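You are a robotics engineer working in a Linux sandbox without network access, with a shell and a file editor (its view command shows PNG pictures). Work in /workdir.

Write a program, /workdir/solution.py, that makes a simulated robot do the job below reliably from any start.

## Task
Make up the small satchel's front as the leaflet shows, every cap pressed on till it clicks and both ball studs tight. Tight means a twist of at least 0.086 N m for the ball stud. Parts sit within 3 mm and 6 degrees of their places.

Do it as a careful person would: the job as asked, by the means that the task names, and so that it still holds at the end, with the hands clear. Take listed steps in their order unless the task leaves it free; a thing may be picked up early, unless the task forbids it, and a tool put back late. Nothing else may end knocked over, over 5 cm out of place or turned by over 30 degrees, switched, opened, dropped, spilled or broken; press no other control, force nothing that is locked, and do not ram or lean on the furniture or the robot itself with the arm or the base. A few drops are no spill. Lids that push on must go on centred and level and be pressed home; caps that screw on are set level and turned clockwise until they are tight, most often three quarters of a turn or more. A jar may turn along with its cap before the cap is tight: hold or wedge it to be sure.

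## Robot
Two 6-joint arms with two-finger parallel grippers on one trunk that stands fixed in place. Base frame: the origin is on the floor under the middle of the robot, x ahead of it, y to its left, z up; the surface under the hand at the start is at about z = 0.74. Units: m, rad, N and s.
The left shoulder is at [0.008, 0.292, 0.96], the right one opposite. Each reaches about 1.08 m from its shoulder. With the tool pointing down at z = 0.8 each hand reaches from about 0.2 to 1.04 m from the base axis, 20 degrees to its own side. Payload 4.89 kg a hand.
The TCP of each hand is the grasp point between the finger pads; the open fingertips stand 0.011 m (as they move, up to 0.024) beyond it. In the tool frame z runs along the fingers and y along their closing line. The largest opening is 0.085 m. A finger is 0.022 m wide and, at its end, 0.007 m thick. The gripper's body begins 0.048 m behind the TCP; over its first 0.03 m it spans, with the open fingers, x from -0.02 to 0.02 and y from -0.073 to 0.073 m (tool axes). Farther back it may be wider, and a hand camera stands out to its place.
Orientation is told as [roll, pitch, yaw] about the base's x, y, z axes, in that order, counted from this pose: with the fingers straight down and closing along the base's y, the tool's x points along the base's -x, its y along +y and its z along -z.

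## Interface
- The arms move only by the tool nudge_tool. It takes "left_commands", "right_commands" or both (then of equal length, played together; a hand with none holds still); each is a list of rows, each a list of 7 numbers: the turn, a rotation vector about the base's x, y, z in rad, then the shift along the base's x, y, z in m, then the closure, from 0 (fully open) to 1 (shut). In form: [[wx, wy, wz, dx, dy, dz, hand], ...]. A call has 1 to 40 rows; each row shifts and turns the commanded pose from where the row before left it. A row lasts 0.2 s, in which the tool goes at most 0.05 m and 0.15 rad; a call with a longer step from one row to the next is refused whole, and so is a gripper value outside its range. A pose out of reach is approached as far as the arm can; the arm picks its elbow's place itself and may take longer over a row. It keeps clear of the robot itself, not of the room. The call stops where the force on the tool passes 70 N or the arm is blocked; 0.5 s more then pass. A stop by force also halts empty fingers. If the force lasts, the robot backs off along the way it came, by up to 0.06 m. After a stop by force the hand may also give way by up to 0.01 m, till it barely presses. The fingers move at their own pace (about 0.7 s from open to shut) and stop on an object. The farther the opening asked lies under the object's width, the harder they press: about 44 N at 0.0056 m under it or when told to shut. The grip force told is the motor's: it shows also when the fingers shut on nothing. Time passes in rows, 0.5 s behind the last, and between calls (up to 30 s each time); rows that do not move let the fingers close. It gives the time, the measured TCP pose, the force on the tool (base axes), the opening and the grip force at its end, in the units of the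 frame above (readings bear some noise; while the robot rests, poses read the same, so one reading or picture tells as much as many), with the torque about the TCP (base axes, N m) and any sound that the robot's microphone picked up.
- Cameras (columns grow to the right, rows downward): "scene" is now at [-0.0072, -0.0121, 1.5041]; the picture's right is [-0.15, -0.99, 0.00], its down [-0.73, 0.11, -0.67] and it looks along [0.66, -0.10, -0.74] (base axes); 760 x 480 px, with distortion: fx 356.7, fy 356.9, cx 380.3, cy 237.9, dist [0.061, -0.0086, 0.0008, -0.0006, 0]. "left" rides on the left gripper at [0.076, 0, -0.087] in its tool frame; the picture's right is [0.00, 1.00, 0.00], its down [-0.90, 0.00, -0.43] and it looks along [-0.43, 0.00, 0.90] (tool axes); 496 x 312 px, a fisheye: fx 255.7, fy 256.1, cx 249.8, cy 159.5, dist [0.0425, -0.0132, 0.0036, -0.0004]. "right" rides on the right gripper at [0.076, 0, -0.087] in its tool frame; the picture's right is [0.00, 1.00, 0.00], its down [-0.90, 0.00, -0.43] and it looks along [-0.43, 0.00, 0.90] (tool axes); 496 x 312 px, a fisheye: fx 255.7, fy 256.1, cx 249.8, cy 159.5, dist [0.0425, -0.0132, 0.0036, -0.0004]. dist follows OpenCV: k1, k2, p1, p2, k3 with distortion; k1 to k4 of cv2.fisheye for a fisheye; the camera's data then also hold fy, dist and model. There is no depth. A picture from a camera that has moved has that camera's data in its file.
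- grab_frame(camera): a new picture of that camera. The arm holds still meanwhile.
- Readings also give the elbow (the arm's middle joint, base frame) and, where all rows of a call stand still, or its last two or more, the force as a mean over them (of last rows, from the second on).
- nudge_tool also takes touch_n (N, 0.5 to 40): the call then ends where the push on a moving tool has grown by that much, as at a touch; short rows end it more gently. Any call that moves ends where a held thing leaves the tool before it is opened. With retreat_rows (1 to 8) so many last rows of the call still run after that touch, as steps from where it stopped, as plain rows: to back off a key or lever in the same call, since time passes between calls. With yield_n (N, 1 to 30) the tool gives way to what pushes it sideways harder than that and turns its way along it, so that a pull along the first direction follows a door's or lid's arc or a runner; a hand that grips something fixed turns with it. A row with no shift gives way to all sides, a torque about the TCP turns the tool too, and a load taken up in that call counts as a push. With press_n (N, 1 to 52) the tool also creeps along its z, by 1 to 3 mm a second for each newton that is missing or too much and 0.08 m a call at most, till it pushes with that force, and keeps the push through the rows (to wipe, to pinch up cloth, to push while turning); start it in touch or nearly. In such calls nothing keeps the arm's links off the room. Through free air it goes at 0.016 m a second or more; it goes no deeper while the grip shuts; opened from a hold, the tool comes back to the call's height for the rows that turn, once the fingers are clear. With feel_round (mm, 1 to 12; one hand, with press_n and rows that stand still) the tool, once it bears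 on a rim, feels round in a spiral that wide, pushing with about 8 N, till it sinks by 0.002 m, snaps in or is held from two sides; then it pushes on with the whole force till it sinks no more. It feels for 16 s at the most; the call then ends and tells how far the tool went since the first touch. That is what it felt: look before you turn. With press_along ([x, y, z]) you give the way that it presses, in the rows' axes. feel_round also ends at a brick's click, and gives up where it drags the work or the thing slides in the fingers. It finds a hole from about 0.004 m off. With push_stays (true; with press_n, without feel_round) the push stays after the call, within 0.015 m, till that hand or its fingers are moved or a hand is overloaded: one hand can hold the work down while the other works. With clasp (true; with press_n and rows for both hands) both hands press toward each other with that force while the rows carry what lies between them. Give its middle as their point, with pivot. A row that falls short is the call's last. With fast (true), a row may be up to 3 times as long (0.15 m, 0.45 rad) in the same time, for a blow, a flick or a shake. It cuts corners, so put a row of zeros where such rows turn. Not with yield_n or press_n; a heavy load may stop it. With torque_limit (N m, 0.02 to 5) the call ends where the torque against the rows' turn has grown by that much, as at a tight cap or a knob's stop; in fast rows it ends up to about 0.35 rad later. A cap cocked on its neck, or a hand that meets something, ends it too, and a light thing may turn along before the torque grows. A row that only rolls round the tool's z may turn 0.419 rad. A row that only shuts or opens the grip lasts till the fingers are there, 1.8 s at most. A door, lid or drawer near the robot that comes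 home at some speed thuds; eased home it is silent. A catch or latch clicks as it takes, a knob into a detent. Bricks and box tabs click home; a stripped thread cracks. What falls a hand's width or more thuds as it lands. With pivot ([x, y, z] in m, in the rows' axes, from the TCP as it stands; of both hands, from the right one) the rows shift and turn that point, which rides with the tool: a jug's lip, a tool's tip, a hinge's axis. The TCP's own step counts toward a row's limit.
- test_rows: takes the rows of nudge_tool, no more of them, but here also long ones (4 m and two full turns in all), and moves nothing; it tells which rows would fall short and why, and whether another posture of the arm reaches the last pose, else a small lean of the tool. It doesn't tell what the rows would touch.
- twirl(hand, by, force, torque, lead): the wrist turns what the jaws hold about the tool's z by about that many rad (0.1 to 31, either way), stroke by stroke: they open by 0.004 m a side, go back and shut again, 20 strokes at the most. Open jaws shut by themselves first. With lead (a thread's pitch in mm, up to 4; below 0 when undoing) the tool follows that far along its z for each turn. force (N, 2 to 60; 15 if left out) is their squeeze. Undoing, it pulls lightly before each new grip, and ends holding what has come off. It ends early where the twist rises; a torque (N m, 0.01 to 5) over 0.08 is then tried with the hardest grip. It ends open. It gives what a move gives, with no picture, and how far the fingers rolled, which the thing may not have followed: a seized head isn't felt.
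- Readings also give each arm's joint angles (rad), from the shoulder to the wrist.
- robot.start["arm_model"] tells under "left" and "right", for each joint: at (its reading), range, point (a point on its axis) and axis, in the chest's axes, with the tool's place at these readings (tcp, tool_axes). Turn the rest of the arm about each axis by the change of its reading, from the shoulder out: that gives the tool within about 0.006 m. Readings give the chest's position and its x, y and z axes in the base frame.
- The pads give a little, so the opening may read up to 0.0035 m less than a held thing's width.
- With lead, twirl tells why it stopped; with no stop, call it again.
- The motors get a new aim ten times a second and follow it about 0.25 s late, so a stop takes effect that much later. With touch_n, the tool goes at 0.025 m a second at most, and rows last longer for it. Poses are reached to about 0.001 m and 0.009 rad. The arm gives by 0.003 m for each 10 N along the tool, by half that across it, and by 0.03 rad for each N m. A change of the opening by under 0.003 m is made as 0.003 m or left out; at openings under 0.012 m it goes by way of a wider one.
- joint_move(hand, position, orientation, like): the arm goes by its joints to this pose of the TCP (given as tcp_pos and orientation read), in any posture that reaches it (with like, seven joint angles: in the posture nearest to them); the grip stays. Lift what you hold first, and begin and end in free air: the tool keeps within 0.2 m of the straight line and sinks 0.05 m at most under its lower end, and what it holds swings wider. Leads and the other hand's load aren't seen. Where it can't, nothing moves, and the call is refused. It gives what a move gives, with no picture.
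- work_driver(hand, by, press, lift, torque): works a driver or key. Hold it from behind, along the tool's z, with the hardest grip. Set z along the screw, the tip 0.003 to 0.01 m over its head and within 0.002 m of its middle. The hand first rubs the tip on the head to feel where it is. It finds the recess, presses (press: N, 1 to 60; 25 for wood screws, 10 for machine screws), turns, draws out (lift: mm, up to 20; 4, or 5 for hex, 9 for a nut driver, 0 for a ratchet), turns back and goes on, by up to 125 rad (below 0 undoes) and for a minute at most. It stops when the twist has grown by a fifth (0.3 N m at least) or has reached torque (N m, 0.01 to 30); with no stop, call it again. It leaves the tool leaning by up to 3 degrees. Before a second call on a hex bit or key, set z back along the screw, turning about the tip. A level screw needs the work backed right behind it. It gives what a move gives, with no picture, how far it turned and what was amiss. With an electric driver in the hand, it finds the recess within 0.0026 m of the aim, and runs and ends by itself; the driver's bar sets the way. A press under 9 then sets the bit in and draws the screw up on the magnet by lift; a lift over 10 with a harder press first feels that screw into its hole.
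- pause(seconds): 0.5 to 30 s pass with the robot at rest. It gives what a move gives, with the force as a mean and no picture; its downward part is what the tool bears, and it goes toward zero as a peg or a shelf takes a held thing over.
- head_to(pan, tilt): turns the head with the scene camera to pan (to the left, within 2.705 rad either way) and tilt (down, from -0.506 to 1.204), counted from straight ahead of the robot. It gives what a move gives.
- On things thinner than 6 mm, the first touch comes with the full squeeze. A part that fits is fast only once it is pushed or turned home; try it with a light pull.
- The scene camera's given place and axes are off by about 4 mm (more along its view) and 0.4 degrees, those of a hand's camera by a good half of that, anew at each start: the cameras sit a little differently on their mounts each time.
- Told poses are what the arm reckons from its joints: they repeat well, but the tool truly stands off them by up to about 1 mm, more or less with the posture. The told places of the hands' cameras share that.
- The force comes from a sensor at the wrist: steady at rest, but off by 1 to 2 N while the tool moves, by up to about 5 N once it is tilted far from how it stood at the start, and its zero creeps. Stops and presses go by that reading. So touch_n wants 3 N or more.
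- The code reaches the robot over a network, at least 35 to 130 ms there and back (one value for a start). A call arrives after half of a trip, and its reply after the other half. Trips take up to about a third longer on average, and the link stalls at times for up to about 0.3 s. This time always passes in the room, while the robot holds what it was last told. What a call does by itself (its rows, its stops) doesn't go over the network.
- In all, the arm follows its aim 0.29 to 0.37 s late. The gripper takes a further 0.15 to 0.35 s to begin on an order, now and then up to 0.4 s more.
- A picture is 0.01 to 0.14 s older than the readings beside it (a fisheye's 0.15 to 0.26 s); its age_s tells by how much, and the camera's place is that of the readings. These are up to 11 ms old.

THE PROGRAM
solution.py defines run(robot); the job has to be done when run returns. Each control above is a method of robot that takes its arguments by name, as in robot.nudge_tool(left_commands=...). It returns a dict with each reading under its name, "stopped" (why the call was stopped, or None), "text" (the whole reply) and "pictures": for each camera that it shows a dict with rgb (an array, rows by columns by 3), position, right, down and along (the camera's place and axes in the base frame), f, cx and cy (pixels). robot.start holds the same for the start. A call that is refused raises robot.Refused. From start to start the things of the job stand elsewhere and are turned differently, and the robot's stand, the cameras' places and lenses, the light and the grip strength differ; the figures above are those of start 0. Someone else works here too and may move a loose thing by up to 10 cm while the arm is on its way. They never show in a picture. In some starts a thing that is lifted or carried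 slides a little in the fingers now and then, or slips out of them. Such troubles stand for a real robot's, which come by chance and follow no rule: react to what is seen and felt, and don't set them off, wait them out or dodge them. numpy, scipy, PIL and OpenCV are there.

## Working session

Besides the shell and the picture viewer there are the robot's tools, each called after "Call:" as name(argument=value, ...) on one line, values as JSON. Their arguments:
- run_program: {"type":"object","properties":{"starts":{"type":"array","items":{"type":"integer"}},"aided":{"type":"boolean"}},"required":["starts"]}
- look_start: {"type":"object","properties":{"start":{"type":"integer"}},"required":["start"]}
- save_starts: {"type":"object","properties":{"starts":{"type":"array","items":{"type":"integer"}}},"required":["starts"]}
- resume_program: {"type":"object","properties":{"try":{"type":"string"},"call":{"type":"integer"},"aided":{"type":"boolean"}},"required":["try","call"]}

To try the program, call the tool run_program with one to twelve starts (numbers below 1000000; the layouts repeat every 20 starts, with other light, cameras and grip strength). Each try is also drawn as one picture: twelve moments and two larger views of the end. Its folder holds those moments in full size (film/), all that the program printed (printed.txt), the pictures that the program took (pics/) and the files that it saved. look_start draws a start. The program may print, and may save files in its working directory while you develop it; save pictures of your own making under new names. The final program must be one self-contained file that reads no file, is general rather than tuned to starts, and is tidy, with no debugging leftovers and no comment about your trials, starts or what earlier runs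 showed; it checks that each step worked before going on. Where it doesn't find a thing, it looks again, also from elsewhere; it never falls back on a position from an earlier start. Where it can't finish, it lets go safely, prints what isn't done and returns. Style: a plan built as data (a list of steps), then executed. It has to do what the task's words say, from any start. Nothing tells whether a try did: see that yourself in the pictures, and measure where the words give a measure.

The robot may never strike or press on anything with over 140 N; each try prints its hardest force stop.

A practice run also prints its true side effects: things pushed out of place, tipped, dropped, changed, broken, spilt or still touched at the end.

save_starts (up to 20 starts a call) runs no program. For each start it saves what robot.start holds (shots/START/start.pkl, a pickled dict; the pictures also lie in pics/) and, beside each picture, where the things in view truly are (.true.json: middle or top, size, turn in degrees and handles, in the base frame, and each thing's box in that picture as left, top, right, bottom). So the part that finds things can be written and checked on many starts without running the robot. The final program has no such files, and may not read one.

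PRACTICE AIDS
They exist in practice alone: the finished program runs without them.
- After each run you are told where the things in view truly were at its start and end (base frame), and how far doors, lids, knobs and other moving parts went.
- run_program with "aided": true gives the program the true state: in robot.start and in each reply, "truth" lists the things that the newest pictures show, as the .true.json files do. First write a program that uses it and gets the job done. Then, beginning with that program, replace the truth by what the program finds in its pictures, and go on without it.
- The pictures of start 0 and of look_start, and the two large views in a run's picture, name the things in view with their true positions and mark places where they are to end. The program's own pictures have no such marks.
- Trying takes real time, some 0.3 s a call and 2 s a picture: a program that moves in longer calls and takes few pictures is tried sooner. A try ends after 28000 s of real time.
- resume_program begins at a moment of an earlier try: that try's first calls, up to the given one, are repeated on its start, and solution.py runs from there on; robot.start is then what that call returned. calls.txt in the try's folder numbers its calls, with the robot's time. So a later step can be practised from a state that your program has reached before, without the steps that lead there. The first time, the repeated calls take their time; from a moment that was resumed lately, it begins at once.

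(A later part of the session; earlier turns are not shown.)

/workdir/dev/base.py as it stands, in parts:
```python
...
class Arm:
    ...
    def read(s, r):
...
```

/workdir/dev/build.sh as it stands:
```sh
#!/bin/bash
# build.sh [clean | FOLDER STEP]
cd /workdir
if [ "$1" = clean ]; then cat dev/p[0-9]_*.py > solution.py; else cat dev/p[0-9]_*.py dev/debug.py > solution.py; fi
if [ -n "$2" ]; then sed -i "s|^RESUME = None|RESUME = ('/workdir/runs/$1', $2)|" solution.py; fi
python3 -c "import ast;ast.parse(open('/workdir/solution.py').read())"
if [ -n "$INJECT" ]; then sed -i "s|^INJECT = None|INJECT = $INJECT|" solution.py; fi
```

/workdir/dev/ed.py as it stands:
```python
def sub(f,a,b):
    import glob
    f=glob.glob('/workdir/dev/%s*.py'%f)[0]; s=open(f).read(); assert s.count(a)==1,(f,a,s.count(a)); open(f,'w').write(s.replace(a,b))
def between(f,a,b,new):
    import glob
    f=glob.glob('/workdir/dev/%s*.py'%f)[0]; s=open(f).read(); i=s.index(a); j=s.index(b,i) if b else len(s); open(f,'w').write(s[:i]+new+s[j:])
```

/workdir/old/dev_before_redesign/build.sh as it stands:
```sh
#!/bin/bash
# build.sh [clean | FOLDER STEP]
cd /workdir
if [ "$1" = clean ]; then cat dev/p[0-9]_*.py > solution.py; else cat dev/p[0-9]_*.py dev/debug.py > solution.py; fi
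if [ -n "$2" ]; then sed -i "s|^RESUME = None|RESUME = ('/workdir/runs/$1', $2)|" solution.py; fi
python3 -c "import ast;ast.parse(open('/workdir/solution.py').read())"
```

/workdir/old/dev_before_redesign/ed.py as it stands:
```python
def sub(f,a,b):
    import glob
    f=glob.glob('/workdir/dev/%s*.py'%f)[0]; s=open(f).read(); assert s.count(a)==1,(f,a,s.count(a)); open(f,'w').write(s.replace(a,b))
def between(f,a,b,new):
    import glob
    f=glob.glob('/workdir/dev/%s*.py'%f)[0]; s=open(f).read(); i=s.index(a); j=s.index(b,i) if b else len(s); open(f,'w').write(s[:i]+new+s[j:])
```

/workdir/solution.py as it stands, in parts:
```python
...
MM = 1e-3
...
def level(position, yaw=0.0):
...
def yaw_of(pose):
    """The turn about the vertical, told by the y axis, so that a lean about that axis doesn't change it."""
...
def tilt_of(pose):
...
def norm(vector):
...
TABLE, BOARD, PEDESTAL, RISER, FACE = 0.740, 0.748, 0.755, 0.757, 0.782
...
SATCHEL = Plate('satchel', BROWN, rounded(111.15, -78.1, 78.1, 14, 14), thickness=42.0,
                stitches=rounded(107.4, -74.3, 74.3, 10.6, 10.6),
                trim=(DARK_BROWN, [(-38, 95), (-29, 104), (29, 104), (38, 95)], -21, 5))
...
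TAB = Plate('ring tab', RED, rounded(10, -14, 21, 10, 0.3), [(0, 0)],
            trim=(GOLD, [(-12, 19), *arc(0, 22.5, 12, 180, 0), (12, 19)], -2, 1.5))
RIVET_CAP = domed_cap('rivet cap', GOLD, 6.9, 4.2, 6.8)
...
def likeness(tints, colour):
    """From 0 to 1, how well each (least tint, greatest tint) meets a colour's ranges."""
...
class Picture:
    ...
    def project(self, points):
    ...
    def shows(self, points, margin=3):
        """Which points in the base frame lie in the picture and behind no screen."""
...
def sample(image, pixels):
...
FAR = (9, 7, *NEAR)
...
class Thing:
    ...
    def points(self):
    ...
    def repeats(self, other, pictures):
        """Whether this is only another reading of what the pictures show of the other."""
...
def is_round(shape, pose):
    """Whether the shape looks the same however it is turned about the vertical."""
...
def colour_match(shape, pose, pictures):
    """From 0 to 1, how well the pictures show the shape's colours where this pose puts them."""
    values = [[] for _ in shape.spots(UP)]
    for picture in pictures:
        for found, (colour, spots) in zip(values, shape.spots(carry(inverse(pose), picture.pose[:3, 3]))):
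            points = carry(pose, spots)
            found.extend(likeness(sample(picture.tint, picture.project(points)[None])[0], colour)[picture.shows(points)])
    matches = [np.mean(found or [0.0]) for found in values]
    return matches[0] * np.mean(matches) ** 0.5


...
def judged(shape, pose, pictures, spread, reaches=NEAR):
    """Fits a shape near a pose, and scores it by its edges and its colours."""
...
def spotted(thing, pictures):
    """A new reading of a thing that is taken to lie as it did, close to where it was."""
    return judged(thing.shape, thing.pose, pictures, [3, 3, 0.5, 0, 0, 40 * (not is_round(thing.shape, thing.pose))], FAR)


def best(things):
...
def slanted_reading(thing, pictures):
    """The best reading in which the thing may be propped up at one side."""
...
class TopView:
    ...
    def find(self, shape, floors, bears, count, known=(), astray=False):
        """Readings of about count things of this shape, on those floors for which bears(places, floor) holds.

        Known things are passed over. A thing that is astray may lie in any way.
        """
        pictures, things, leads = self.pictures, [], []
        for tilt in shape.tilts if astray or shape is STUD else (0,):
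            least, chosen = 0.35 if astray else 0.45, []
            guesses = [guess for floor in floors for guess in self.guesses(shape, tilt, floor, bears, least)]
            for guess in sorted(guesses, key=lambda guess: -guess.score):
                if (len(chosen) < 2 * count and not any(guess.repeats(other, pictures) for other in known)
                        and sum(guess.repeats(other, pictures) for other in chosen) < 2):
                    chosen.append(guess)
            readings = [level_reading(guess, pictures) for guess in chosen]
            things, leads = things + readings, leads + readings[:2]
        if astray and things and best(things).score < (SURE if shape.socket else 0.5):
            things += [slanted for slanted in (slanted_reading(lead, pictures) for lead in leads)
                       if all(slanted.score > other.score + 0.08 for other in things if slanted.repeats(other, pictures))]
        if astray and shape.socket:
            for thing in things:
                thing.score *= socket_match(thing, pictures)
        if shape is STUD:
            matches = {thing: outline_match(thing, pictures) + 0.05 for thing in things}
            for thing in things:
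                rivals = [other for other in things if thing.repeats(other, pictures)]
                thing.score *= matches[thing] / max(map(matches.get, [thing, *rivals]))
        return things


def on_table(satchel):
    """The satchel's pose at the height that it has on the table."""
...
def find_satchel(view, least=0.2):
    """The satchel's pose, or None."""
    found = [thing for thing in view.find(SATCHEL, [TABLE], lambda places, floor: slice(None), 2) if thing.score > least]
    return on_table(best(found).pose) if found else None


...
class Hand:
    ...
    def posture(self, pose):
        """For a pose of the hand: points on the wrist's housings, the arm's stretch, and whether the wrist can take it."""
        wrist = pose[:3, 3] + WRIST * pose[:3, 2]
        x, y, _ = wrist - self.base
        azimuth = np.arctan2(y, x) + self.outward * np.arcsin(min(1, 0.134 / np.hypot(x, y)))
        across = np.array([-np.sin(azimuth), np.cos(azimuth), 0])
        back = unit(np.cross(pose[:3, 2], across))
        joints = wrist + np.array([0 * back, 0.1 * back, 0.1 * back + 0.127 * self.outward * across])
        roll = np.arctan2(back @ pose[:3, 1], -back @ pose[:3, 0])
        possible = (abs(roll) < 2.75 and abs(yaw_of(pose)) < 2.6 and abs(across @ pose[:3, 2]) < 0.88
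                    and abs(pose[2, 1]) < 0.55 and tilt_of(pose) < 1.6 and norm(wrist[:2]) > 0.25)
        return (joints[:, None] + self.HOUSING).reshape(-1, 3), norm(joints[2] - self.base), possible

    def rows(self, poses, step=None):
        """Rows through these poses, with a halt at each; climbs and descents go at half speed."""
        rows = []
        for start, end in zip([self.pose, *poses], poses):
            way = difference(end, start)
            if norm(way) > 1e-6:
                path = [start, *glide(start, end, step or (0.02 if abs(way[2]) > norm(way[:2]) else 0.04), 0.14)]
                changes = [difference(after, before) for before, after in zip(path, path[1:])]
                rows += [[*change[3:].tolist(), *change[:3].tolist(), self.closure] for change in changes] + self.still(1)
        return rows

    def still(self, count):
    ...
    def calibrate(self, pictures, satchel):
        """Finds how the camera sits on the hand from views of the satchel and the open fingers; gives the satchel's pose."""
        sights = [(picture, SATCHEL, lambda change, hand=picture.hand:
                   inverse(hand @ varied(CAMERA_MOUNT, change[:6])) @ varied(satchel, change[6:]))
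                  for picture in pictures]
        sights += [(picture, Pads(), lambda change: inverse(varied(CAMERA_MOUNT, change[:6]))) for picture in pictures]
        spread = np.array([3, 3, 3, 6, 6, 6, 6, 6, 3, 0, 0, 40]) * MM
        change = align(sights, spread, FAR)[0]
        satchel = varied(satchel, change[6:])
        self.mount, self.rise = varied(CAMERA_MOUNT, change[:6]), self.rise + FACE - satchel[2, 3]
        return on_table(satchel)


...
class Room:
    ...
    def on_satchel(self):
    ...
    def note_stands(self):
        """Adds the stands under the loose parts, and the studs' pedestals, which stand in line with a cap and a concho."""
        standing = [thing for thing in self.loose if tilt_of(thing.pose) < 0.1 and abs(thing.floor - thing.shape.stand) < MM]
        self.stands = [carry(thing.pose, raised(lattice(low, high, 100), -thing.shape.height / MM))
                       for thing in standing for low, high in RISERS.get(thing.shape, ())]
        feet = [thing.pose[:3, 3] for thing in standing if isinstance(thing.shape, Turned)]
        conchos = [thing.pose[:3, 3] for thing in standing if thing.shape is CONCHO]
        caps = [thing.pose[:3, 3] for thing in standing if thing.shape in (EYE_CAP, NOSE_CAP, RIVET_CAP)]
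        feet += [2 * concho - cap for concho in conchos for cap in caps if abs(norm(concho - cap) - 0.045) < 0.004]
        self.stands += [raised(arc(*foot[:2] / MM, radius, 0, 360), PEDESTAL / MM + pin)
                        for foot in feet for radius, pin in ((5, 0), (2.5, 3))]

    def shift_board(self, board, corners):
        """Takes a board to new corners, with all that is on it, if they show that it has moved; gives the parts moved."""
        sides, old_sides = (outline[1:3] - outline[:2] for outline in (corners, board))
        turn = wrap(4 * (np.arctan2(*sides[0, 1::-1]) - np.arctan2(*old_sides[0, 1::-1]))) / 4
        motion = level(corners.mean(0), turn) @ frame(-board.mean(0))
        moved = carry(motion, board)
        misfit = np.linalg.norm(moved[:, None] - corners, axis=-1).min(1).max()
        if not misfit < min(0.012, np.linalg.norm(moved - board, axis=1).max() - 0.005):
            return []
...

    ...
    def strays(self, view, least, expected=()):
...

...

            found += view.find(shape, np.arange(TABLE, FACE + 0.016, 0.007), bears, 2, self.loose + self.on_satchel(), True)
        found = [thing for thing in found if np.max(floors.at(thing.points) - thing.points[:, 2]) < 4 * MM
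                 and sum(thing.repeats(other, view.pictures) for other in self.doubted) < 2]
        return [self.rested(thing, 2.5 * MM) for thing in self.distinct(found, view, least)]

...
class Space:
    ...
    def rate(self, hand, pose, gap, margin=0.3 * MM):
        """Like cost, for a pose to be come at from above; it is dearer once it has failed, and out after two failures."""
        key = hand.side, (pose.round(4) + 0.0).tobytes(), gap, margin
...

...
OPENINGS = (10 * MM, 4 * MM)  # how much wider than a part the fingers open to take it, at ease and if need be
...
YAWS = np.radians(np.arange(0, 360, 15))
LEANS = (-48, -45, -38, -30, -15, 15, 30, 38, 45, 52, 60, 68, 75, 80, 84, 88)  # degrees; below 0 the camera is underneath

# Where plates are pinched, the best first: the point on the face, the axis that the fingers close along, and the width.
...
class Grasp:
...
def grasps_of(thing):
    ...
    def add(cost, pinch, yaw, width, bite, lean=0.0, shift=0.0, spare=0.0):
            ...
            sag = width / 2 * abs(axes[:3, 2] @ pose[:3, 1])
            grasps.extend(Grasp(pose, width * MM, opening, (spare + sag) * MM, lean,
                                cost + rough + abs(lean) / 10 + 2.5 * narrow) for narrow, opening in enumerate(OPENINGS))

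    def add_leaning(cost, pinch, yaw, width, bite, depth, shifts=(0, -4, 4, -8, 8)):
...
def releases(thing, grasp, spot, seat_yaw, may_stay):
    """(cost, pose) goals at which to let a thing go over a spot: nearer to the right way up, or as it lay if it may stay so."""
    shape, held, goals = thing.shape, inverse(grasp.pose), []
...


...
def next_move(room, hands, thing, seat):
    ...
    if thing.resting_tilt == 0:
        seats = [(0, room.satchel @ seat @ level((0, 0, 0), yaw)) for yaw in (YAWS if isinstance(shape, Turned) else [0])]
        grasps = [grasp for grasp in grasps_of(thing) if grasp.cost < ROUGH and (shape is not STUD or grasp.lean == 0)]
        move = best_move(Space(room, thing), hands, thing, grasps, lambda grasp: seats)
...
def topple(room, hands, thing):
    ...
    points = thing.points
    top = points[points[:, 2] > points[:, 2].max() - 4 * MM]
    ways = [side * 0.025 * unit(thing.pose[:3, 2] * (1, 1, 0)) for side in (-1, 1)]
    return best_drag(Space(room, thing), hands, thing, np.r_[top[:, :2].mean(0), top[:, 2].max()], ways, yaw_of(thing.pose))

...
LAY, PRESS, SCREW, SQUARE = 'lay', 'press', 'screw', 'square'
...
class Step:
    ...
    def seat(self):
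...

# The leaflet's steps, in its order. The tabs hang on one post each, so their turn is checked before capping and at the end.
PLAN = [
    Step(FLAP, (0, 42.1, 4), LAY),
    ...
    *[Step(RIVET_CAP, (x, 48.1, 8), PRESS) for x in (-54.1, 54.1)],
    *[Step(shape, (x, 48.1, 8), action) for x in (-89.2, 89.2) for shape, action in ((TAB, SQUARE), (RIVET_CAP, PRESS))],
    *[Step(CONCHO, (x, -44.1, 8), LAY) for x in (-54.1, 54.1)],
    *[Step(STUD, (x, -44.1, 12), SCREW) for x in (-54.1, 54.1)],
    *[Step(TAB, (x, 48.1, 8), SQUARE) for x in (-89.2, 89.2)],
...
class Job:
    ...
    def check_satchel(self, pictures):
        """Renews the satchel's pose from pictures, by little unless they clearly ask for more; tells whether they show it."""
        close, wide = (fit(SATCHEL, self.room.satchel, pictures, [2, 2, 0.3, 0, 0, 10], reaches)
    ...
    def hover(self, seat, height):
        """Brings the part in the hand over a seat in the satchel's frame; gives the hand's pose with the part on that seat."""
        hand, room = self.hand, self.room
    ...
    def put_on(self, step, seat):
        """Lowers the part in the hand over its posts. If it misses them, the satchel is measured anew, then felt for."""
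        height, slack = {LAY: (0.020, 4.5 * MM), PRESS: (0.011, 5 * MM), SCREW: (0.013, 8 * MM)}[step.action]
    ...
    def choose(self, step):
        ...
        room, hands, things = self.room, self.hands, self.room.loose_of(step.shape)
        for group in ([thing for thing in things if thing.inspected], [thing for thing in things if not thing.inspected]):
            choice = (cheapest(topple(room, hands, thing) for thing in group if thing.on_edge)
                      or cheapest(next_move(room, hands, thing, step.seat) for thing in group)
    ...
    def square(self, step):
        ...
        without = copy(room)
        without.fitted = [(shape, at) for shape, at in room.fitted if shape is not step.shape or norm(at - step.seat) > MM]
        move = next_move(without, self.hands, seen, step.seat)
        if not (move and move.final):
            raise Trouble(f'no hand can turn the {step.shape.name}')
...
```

```bash
cd /workdir; mkdir -p old/dev_029b; cp dev/p[0-9]_*.py old/dev_029b/; python3 - <<'E'
exec(open('/workdir/dev/ed.py').read())
sub('p4',"""            found.extend(likeness(sample(picture.tint, picture.project(points)[None])[0], colour)[picture.shows(points)])
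""","""            tints = sample(picture.tint, picture.project(points)[None])[0]
            found.extend(likeness(tints, colour)[picture.shows(points)])
""")
sub('p4',"""    return judged(thing.shape, thing.pose, pictures, [3, 3, 0.5, 0, 0, 40 * (not is_round(thing.shape, thing.pose))], FAR)
""","""    turn = 0 if is_round(thing.shape, thing.pose) else 40
    return judged(thing.shape, thing.pose, pictures, [3, 3, 0.5, 0, 0, turn], FAR)
""")
sub('p4',"""            things += [slanted for slanted in (slanted_reading(lead, pictures) for lead in leads)
                       if all(slanted.score > other.score + 0.08 for other in things if slanted.repeats(other, pictures))]
""","""            slanted = [slanted_reading(lead, pictures) for lead in leads]
            things += [thing for thing in slanted
                       if all(thing.score > other.score + 0.08 for other in things if thing.repeats(other, pictures))]
""")
sub('p4',"""    found = [thing for thing in view.find(SATCHEL, [TABLE], lambda places, floor: slice(None), 2) if thing.score > least]
    return on_table(best(found).pose) if found else None
""","""    found = view.find(SATCHEL, [TABLE], lambda places, floor: slice(None), 2)
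    return on_table(best(found).pose) if found and best(found).score > least else None
""")
sub('p5','''"""For a pose of the hand: points on the wrist's housings, the arm's stretch, and whether the wrist can take it."""''',
 '''"""For a pose of the hand: points on the wrist's housings, the arm's stretch, and whether it can be taken."""''')
sub('p5',"""                rows += [[*change[3:].tolist(), *change[:3].tolist(), self.closure] for change in changes] + self.still(1)
""","""                rows += [[*change[3:].tolist(), *change[:3].tolist(), self.closure] for change in changes]
                rows += self.still(1)
""")
sub('p5','''"""Finds how the camera sits on the hand from views of the satchel and the open fingers; gives the satchel's pose."""''',
 '''"""Finds the camera's mount from views of the satchel and the open fingers; gives the satchel's pose."""''')
sub('p6','''"""Adds the stands under the loose parts, and the studs' pedestals, which stand in line with a cap and a concho."""
        standing = [thing for thing in self.loose if tilt_of(thing.pose) < 0.1 and abs(thing.floor - thing.shape.stand) < MM]
''','''"""Adds the stands under the loose parts, and the studs' pedestals, each in line with a cap and a concho."""
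        standing = [thing for thing in self.loose
                    if tilt_of(thing.pose) < 0.1 and abs(thing.floor - thing.shape.stand) < MM]
''')
sub('p6','''"""Takes a board to new corners, with all that is on it, if they show that it has moved; gives the parts moved."""''',
 '''"""Takes a board and all on it to new corners, if they show that it has moved; gives the parts moved."""''')
sub('p6',"""            found += view.find(shape, np.arange(TABLE, FACE + 0.016, 0.007), bears, 2, self.loose + self.on_satchel(), True)
""","""            found += view.find(shape, np.arange(TABLE, FACE + 0.016, 0.007), bears, 2,
                               known=self.loose + self.on_satchel(), astray=True)
""")
sub('p6','''"""Like cost, for a pose to be come at from above; it is dearer once it has failed, and out after two failures."""''',
 '''"""Like cost, for a pose to be come at from above; it is dearer after a failure, and out after two."""''')
sub('p7',"""LEANS = (-48, -45, -38, -30, -15, 15, 30, 38, 45, 52, 60, 68, 75, 80, 84, 88)  # degrees; below 0 the camera is underneath
""","""LEANS = (-48, -45, -38, -30, -15, 15, 30, 38, 45, 52, 60, 68, 75, 80, 84, 88)  # degrees; below 0 the camera is under
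""")
sub('p7',"""            grasps.extend(Grasp(pose, width * MM, opening, (spare + sag) * MM, lean,
                                cost + rough + abs(lean) / 10 + 2.5 * narrow) for narrow, opening in enumerate(OPENINGS))
""","""            for narrow, opening in enumerate(OPENINGS):
                grasps.append(Grasp(pose, width * MM, opening, (spare + sag) * MM, lean,
                                    cost + rough + abs(lean) / 10 + 2.5 * narrow))
""")
sub('p7','''"""(cost, pose) goals at which to let a thing go over a spot: nearer to the right way up, or as it lay if it may stay so."""''',
 '''"""(cost, pose) goals for letting a thing go over a spot: nearer to upright, or as it lay if it may stay so."""''')
sub('p7',"""        seats = [(0, room.satchel @ seat @ level((0, 0, 0), yaw)) for yaw in (YAWS if isinstance(shape, Turned) else [0])]
""","""        yaws = YAWS if isinstance(shape, Turned) else [0]
        seats = [(0, room.satchel @ seat @ level((0, 0, 0), yaw)) for yaw in yaws]
""")
sub('p7',"""    top = points[points[:, 2] > points[:, 2].max() - 4 * MM]
""","""    ridge = points[points[:, 2] > points[:, 2].max() - 4 * MM]
    top = np.r_[ridge[:, :2].mean(0), ridge[:, 2].max()]
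""")
sub('p7',"""hands, thing, np.r_[top[:, :2].mean(0), top[:, 2].max()], ways, yaw_of(thing.pose))""","""hands, thing, top, ways, yaw_of(thing.pose))""")
sub('p8',"""# The leaflet's steps, in its order. The tabs hang on one post each, so their turn is checked before capping and at the end.
""","""# The leaflet's steps, in its order. A tab hangs on one post, so its turn is checked before capping and at the end.
""")
sub('p8',"""    *[Step(shape, (x, 48.1, 8), action) for x in (-89.2, 89.2) for shape, action in ((TAB, SQUARE), (RIVET_CAP, PRESS))],
""","""    *[Step(shape, (x, 48.1, 8), action) for x in (-89.2, 89.2)
      for shape, action in ((TAB, SQUARE), (RIVET_CAP, PRESS))],
""")
sub('p8','''"""Renews the satchel's pose from pictures, by little unless they clearly ask for more; tells whether they show it."""''',
 '''"""Renews the satchel's pose, by little unless the pictures clearly ask for more; tells if they show it."""''')
sub('p8','''"""Brings the part in the hand over a seat in the satchel's frame; gives the hand's pose with the part on that seat."""''',
 '''"""Brings the part in the hand over a seat in the satchel's frame; gives the hand's pose that seats it."""''')
sub('p8','''"""Lowers the part in the hand over its posts. If it misses them, the satchel is measured anew, then felt for."""''',
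 '''"""Lowers the part in the hand over its posts; after a miss they are measured anew, then felt for."""''')
sub('p8',"""        for group in ([thing for thing in things if thing.inspected], [thing for thing in things if not thing.inspected]):
""","""        for astray in (True, False):
            group = [thing for thing in things if thing.inspected == astray]
""")
sub('p8',"""        without.fitted = [(shape, at) for shape, at in room.fitted if shape is not step.shape or norm(at - step.seat) > MM]
""","""        without.fitted = [(shape, at) for shape, at in room.fitted
                          if shape is not step.shape or norm(at - step.seat) > MM]
""")
E
awk 'length>120{print FILENAME": "FNR": "length}' dev/p[0-9]_*.py; dev/build.sh; python3 -c "
import importlib.util,os
os.chdir('/tmp')
s=importlib.util.spec_from_file_location('s','/workdir/solution.py');m=importlib.util.module_from_spec(s);import sys;sys.modules['s']=m;s.loader.exec_module(m);print(len(m.PLAN))"; head -30 dev/t14.py
```

```text
24
exec(open('/workdir/dev/t11.py').read().split("if __name__=='__main__':\n    ims")[0])
def restand(j,run):
    j0=job_at(run,[int(f[-6:-4]) for f in sorted(glob.glob('runs/%s/job*.pkl'%run))][0]); j0.room.note_stands(); j.room.stands=j0.room.stands
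if __name__=='__main__':
  for run,calls,k in CASES:
    j=case(run,calls); restand(j,run); t0=time.time()
    j.room.loose=[t for t in j.room.loose if t.inspected or t.shape is not PLAN[k].shape]
    print(run[-3:],calls,' | '.join(play(j,PLAN[k])),'%.0fs'%(time.time()-t0))
  j=make(20); j.room.note_stands(); sp=j.room.free_spots(None)[0]
  for shape,k in ((RIVET_CAP,2),(EYE_CAP,6),(STRAP,8),(TAB,10),(BADGE,4)):
    for tilt in shape.tilts[1:]:
        j=make(20); j.room.note_stands(); j.room.loose=[t for t in j.room.loose if t.shape is not shape]+[Thing(shape,level(sp,1.0)@shape.rest(tilt),1,True)]; t0=time.time()
        print(shape.name,tilt,' | '.join(play(j,PLAN[k])),'%.0fs'%(time.time()-t0))
```

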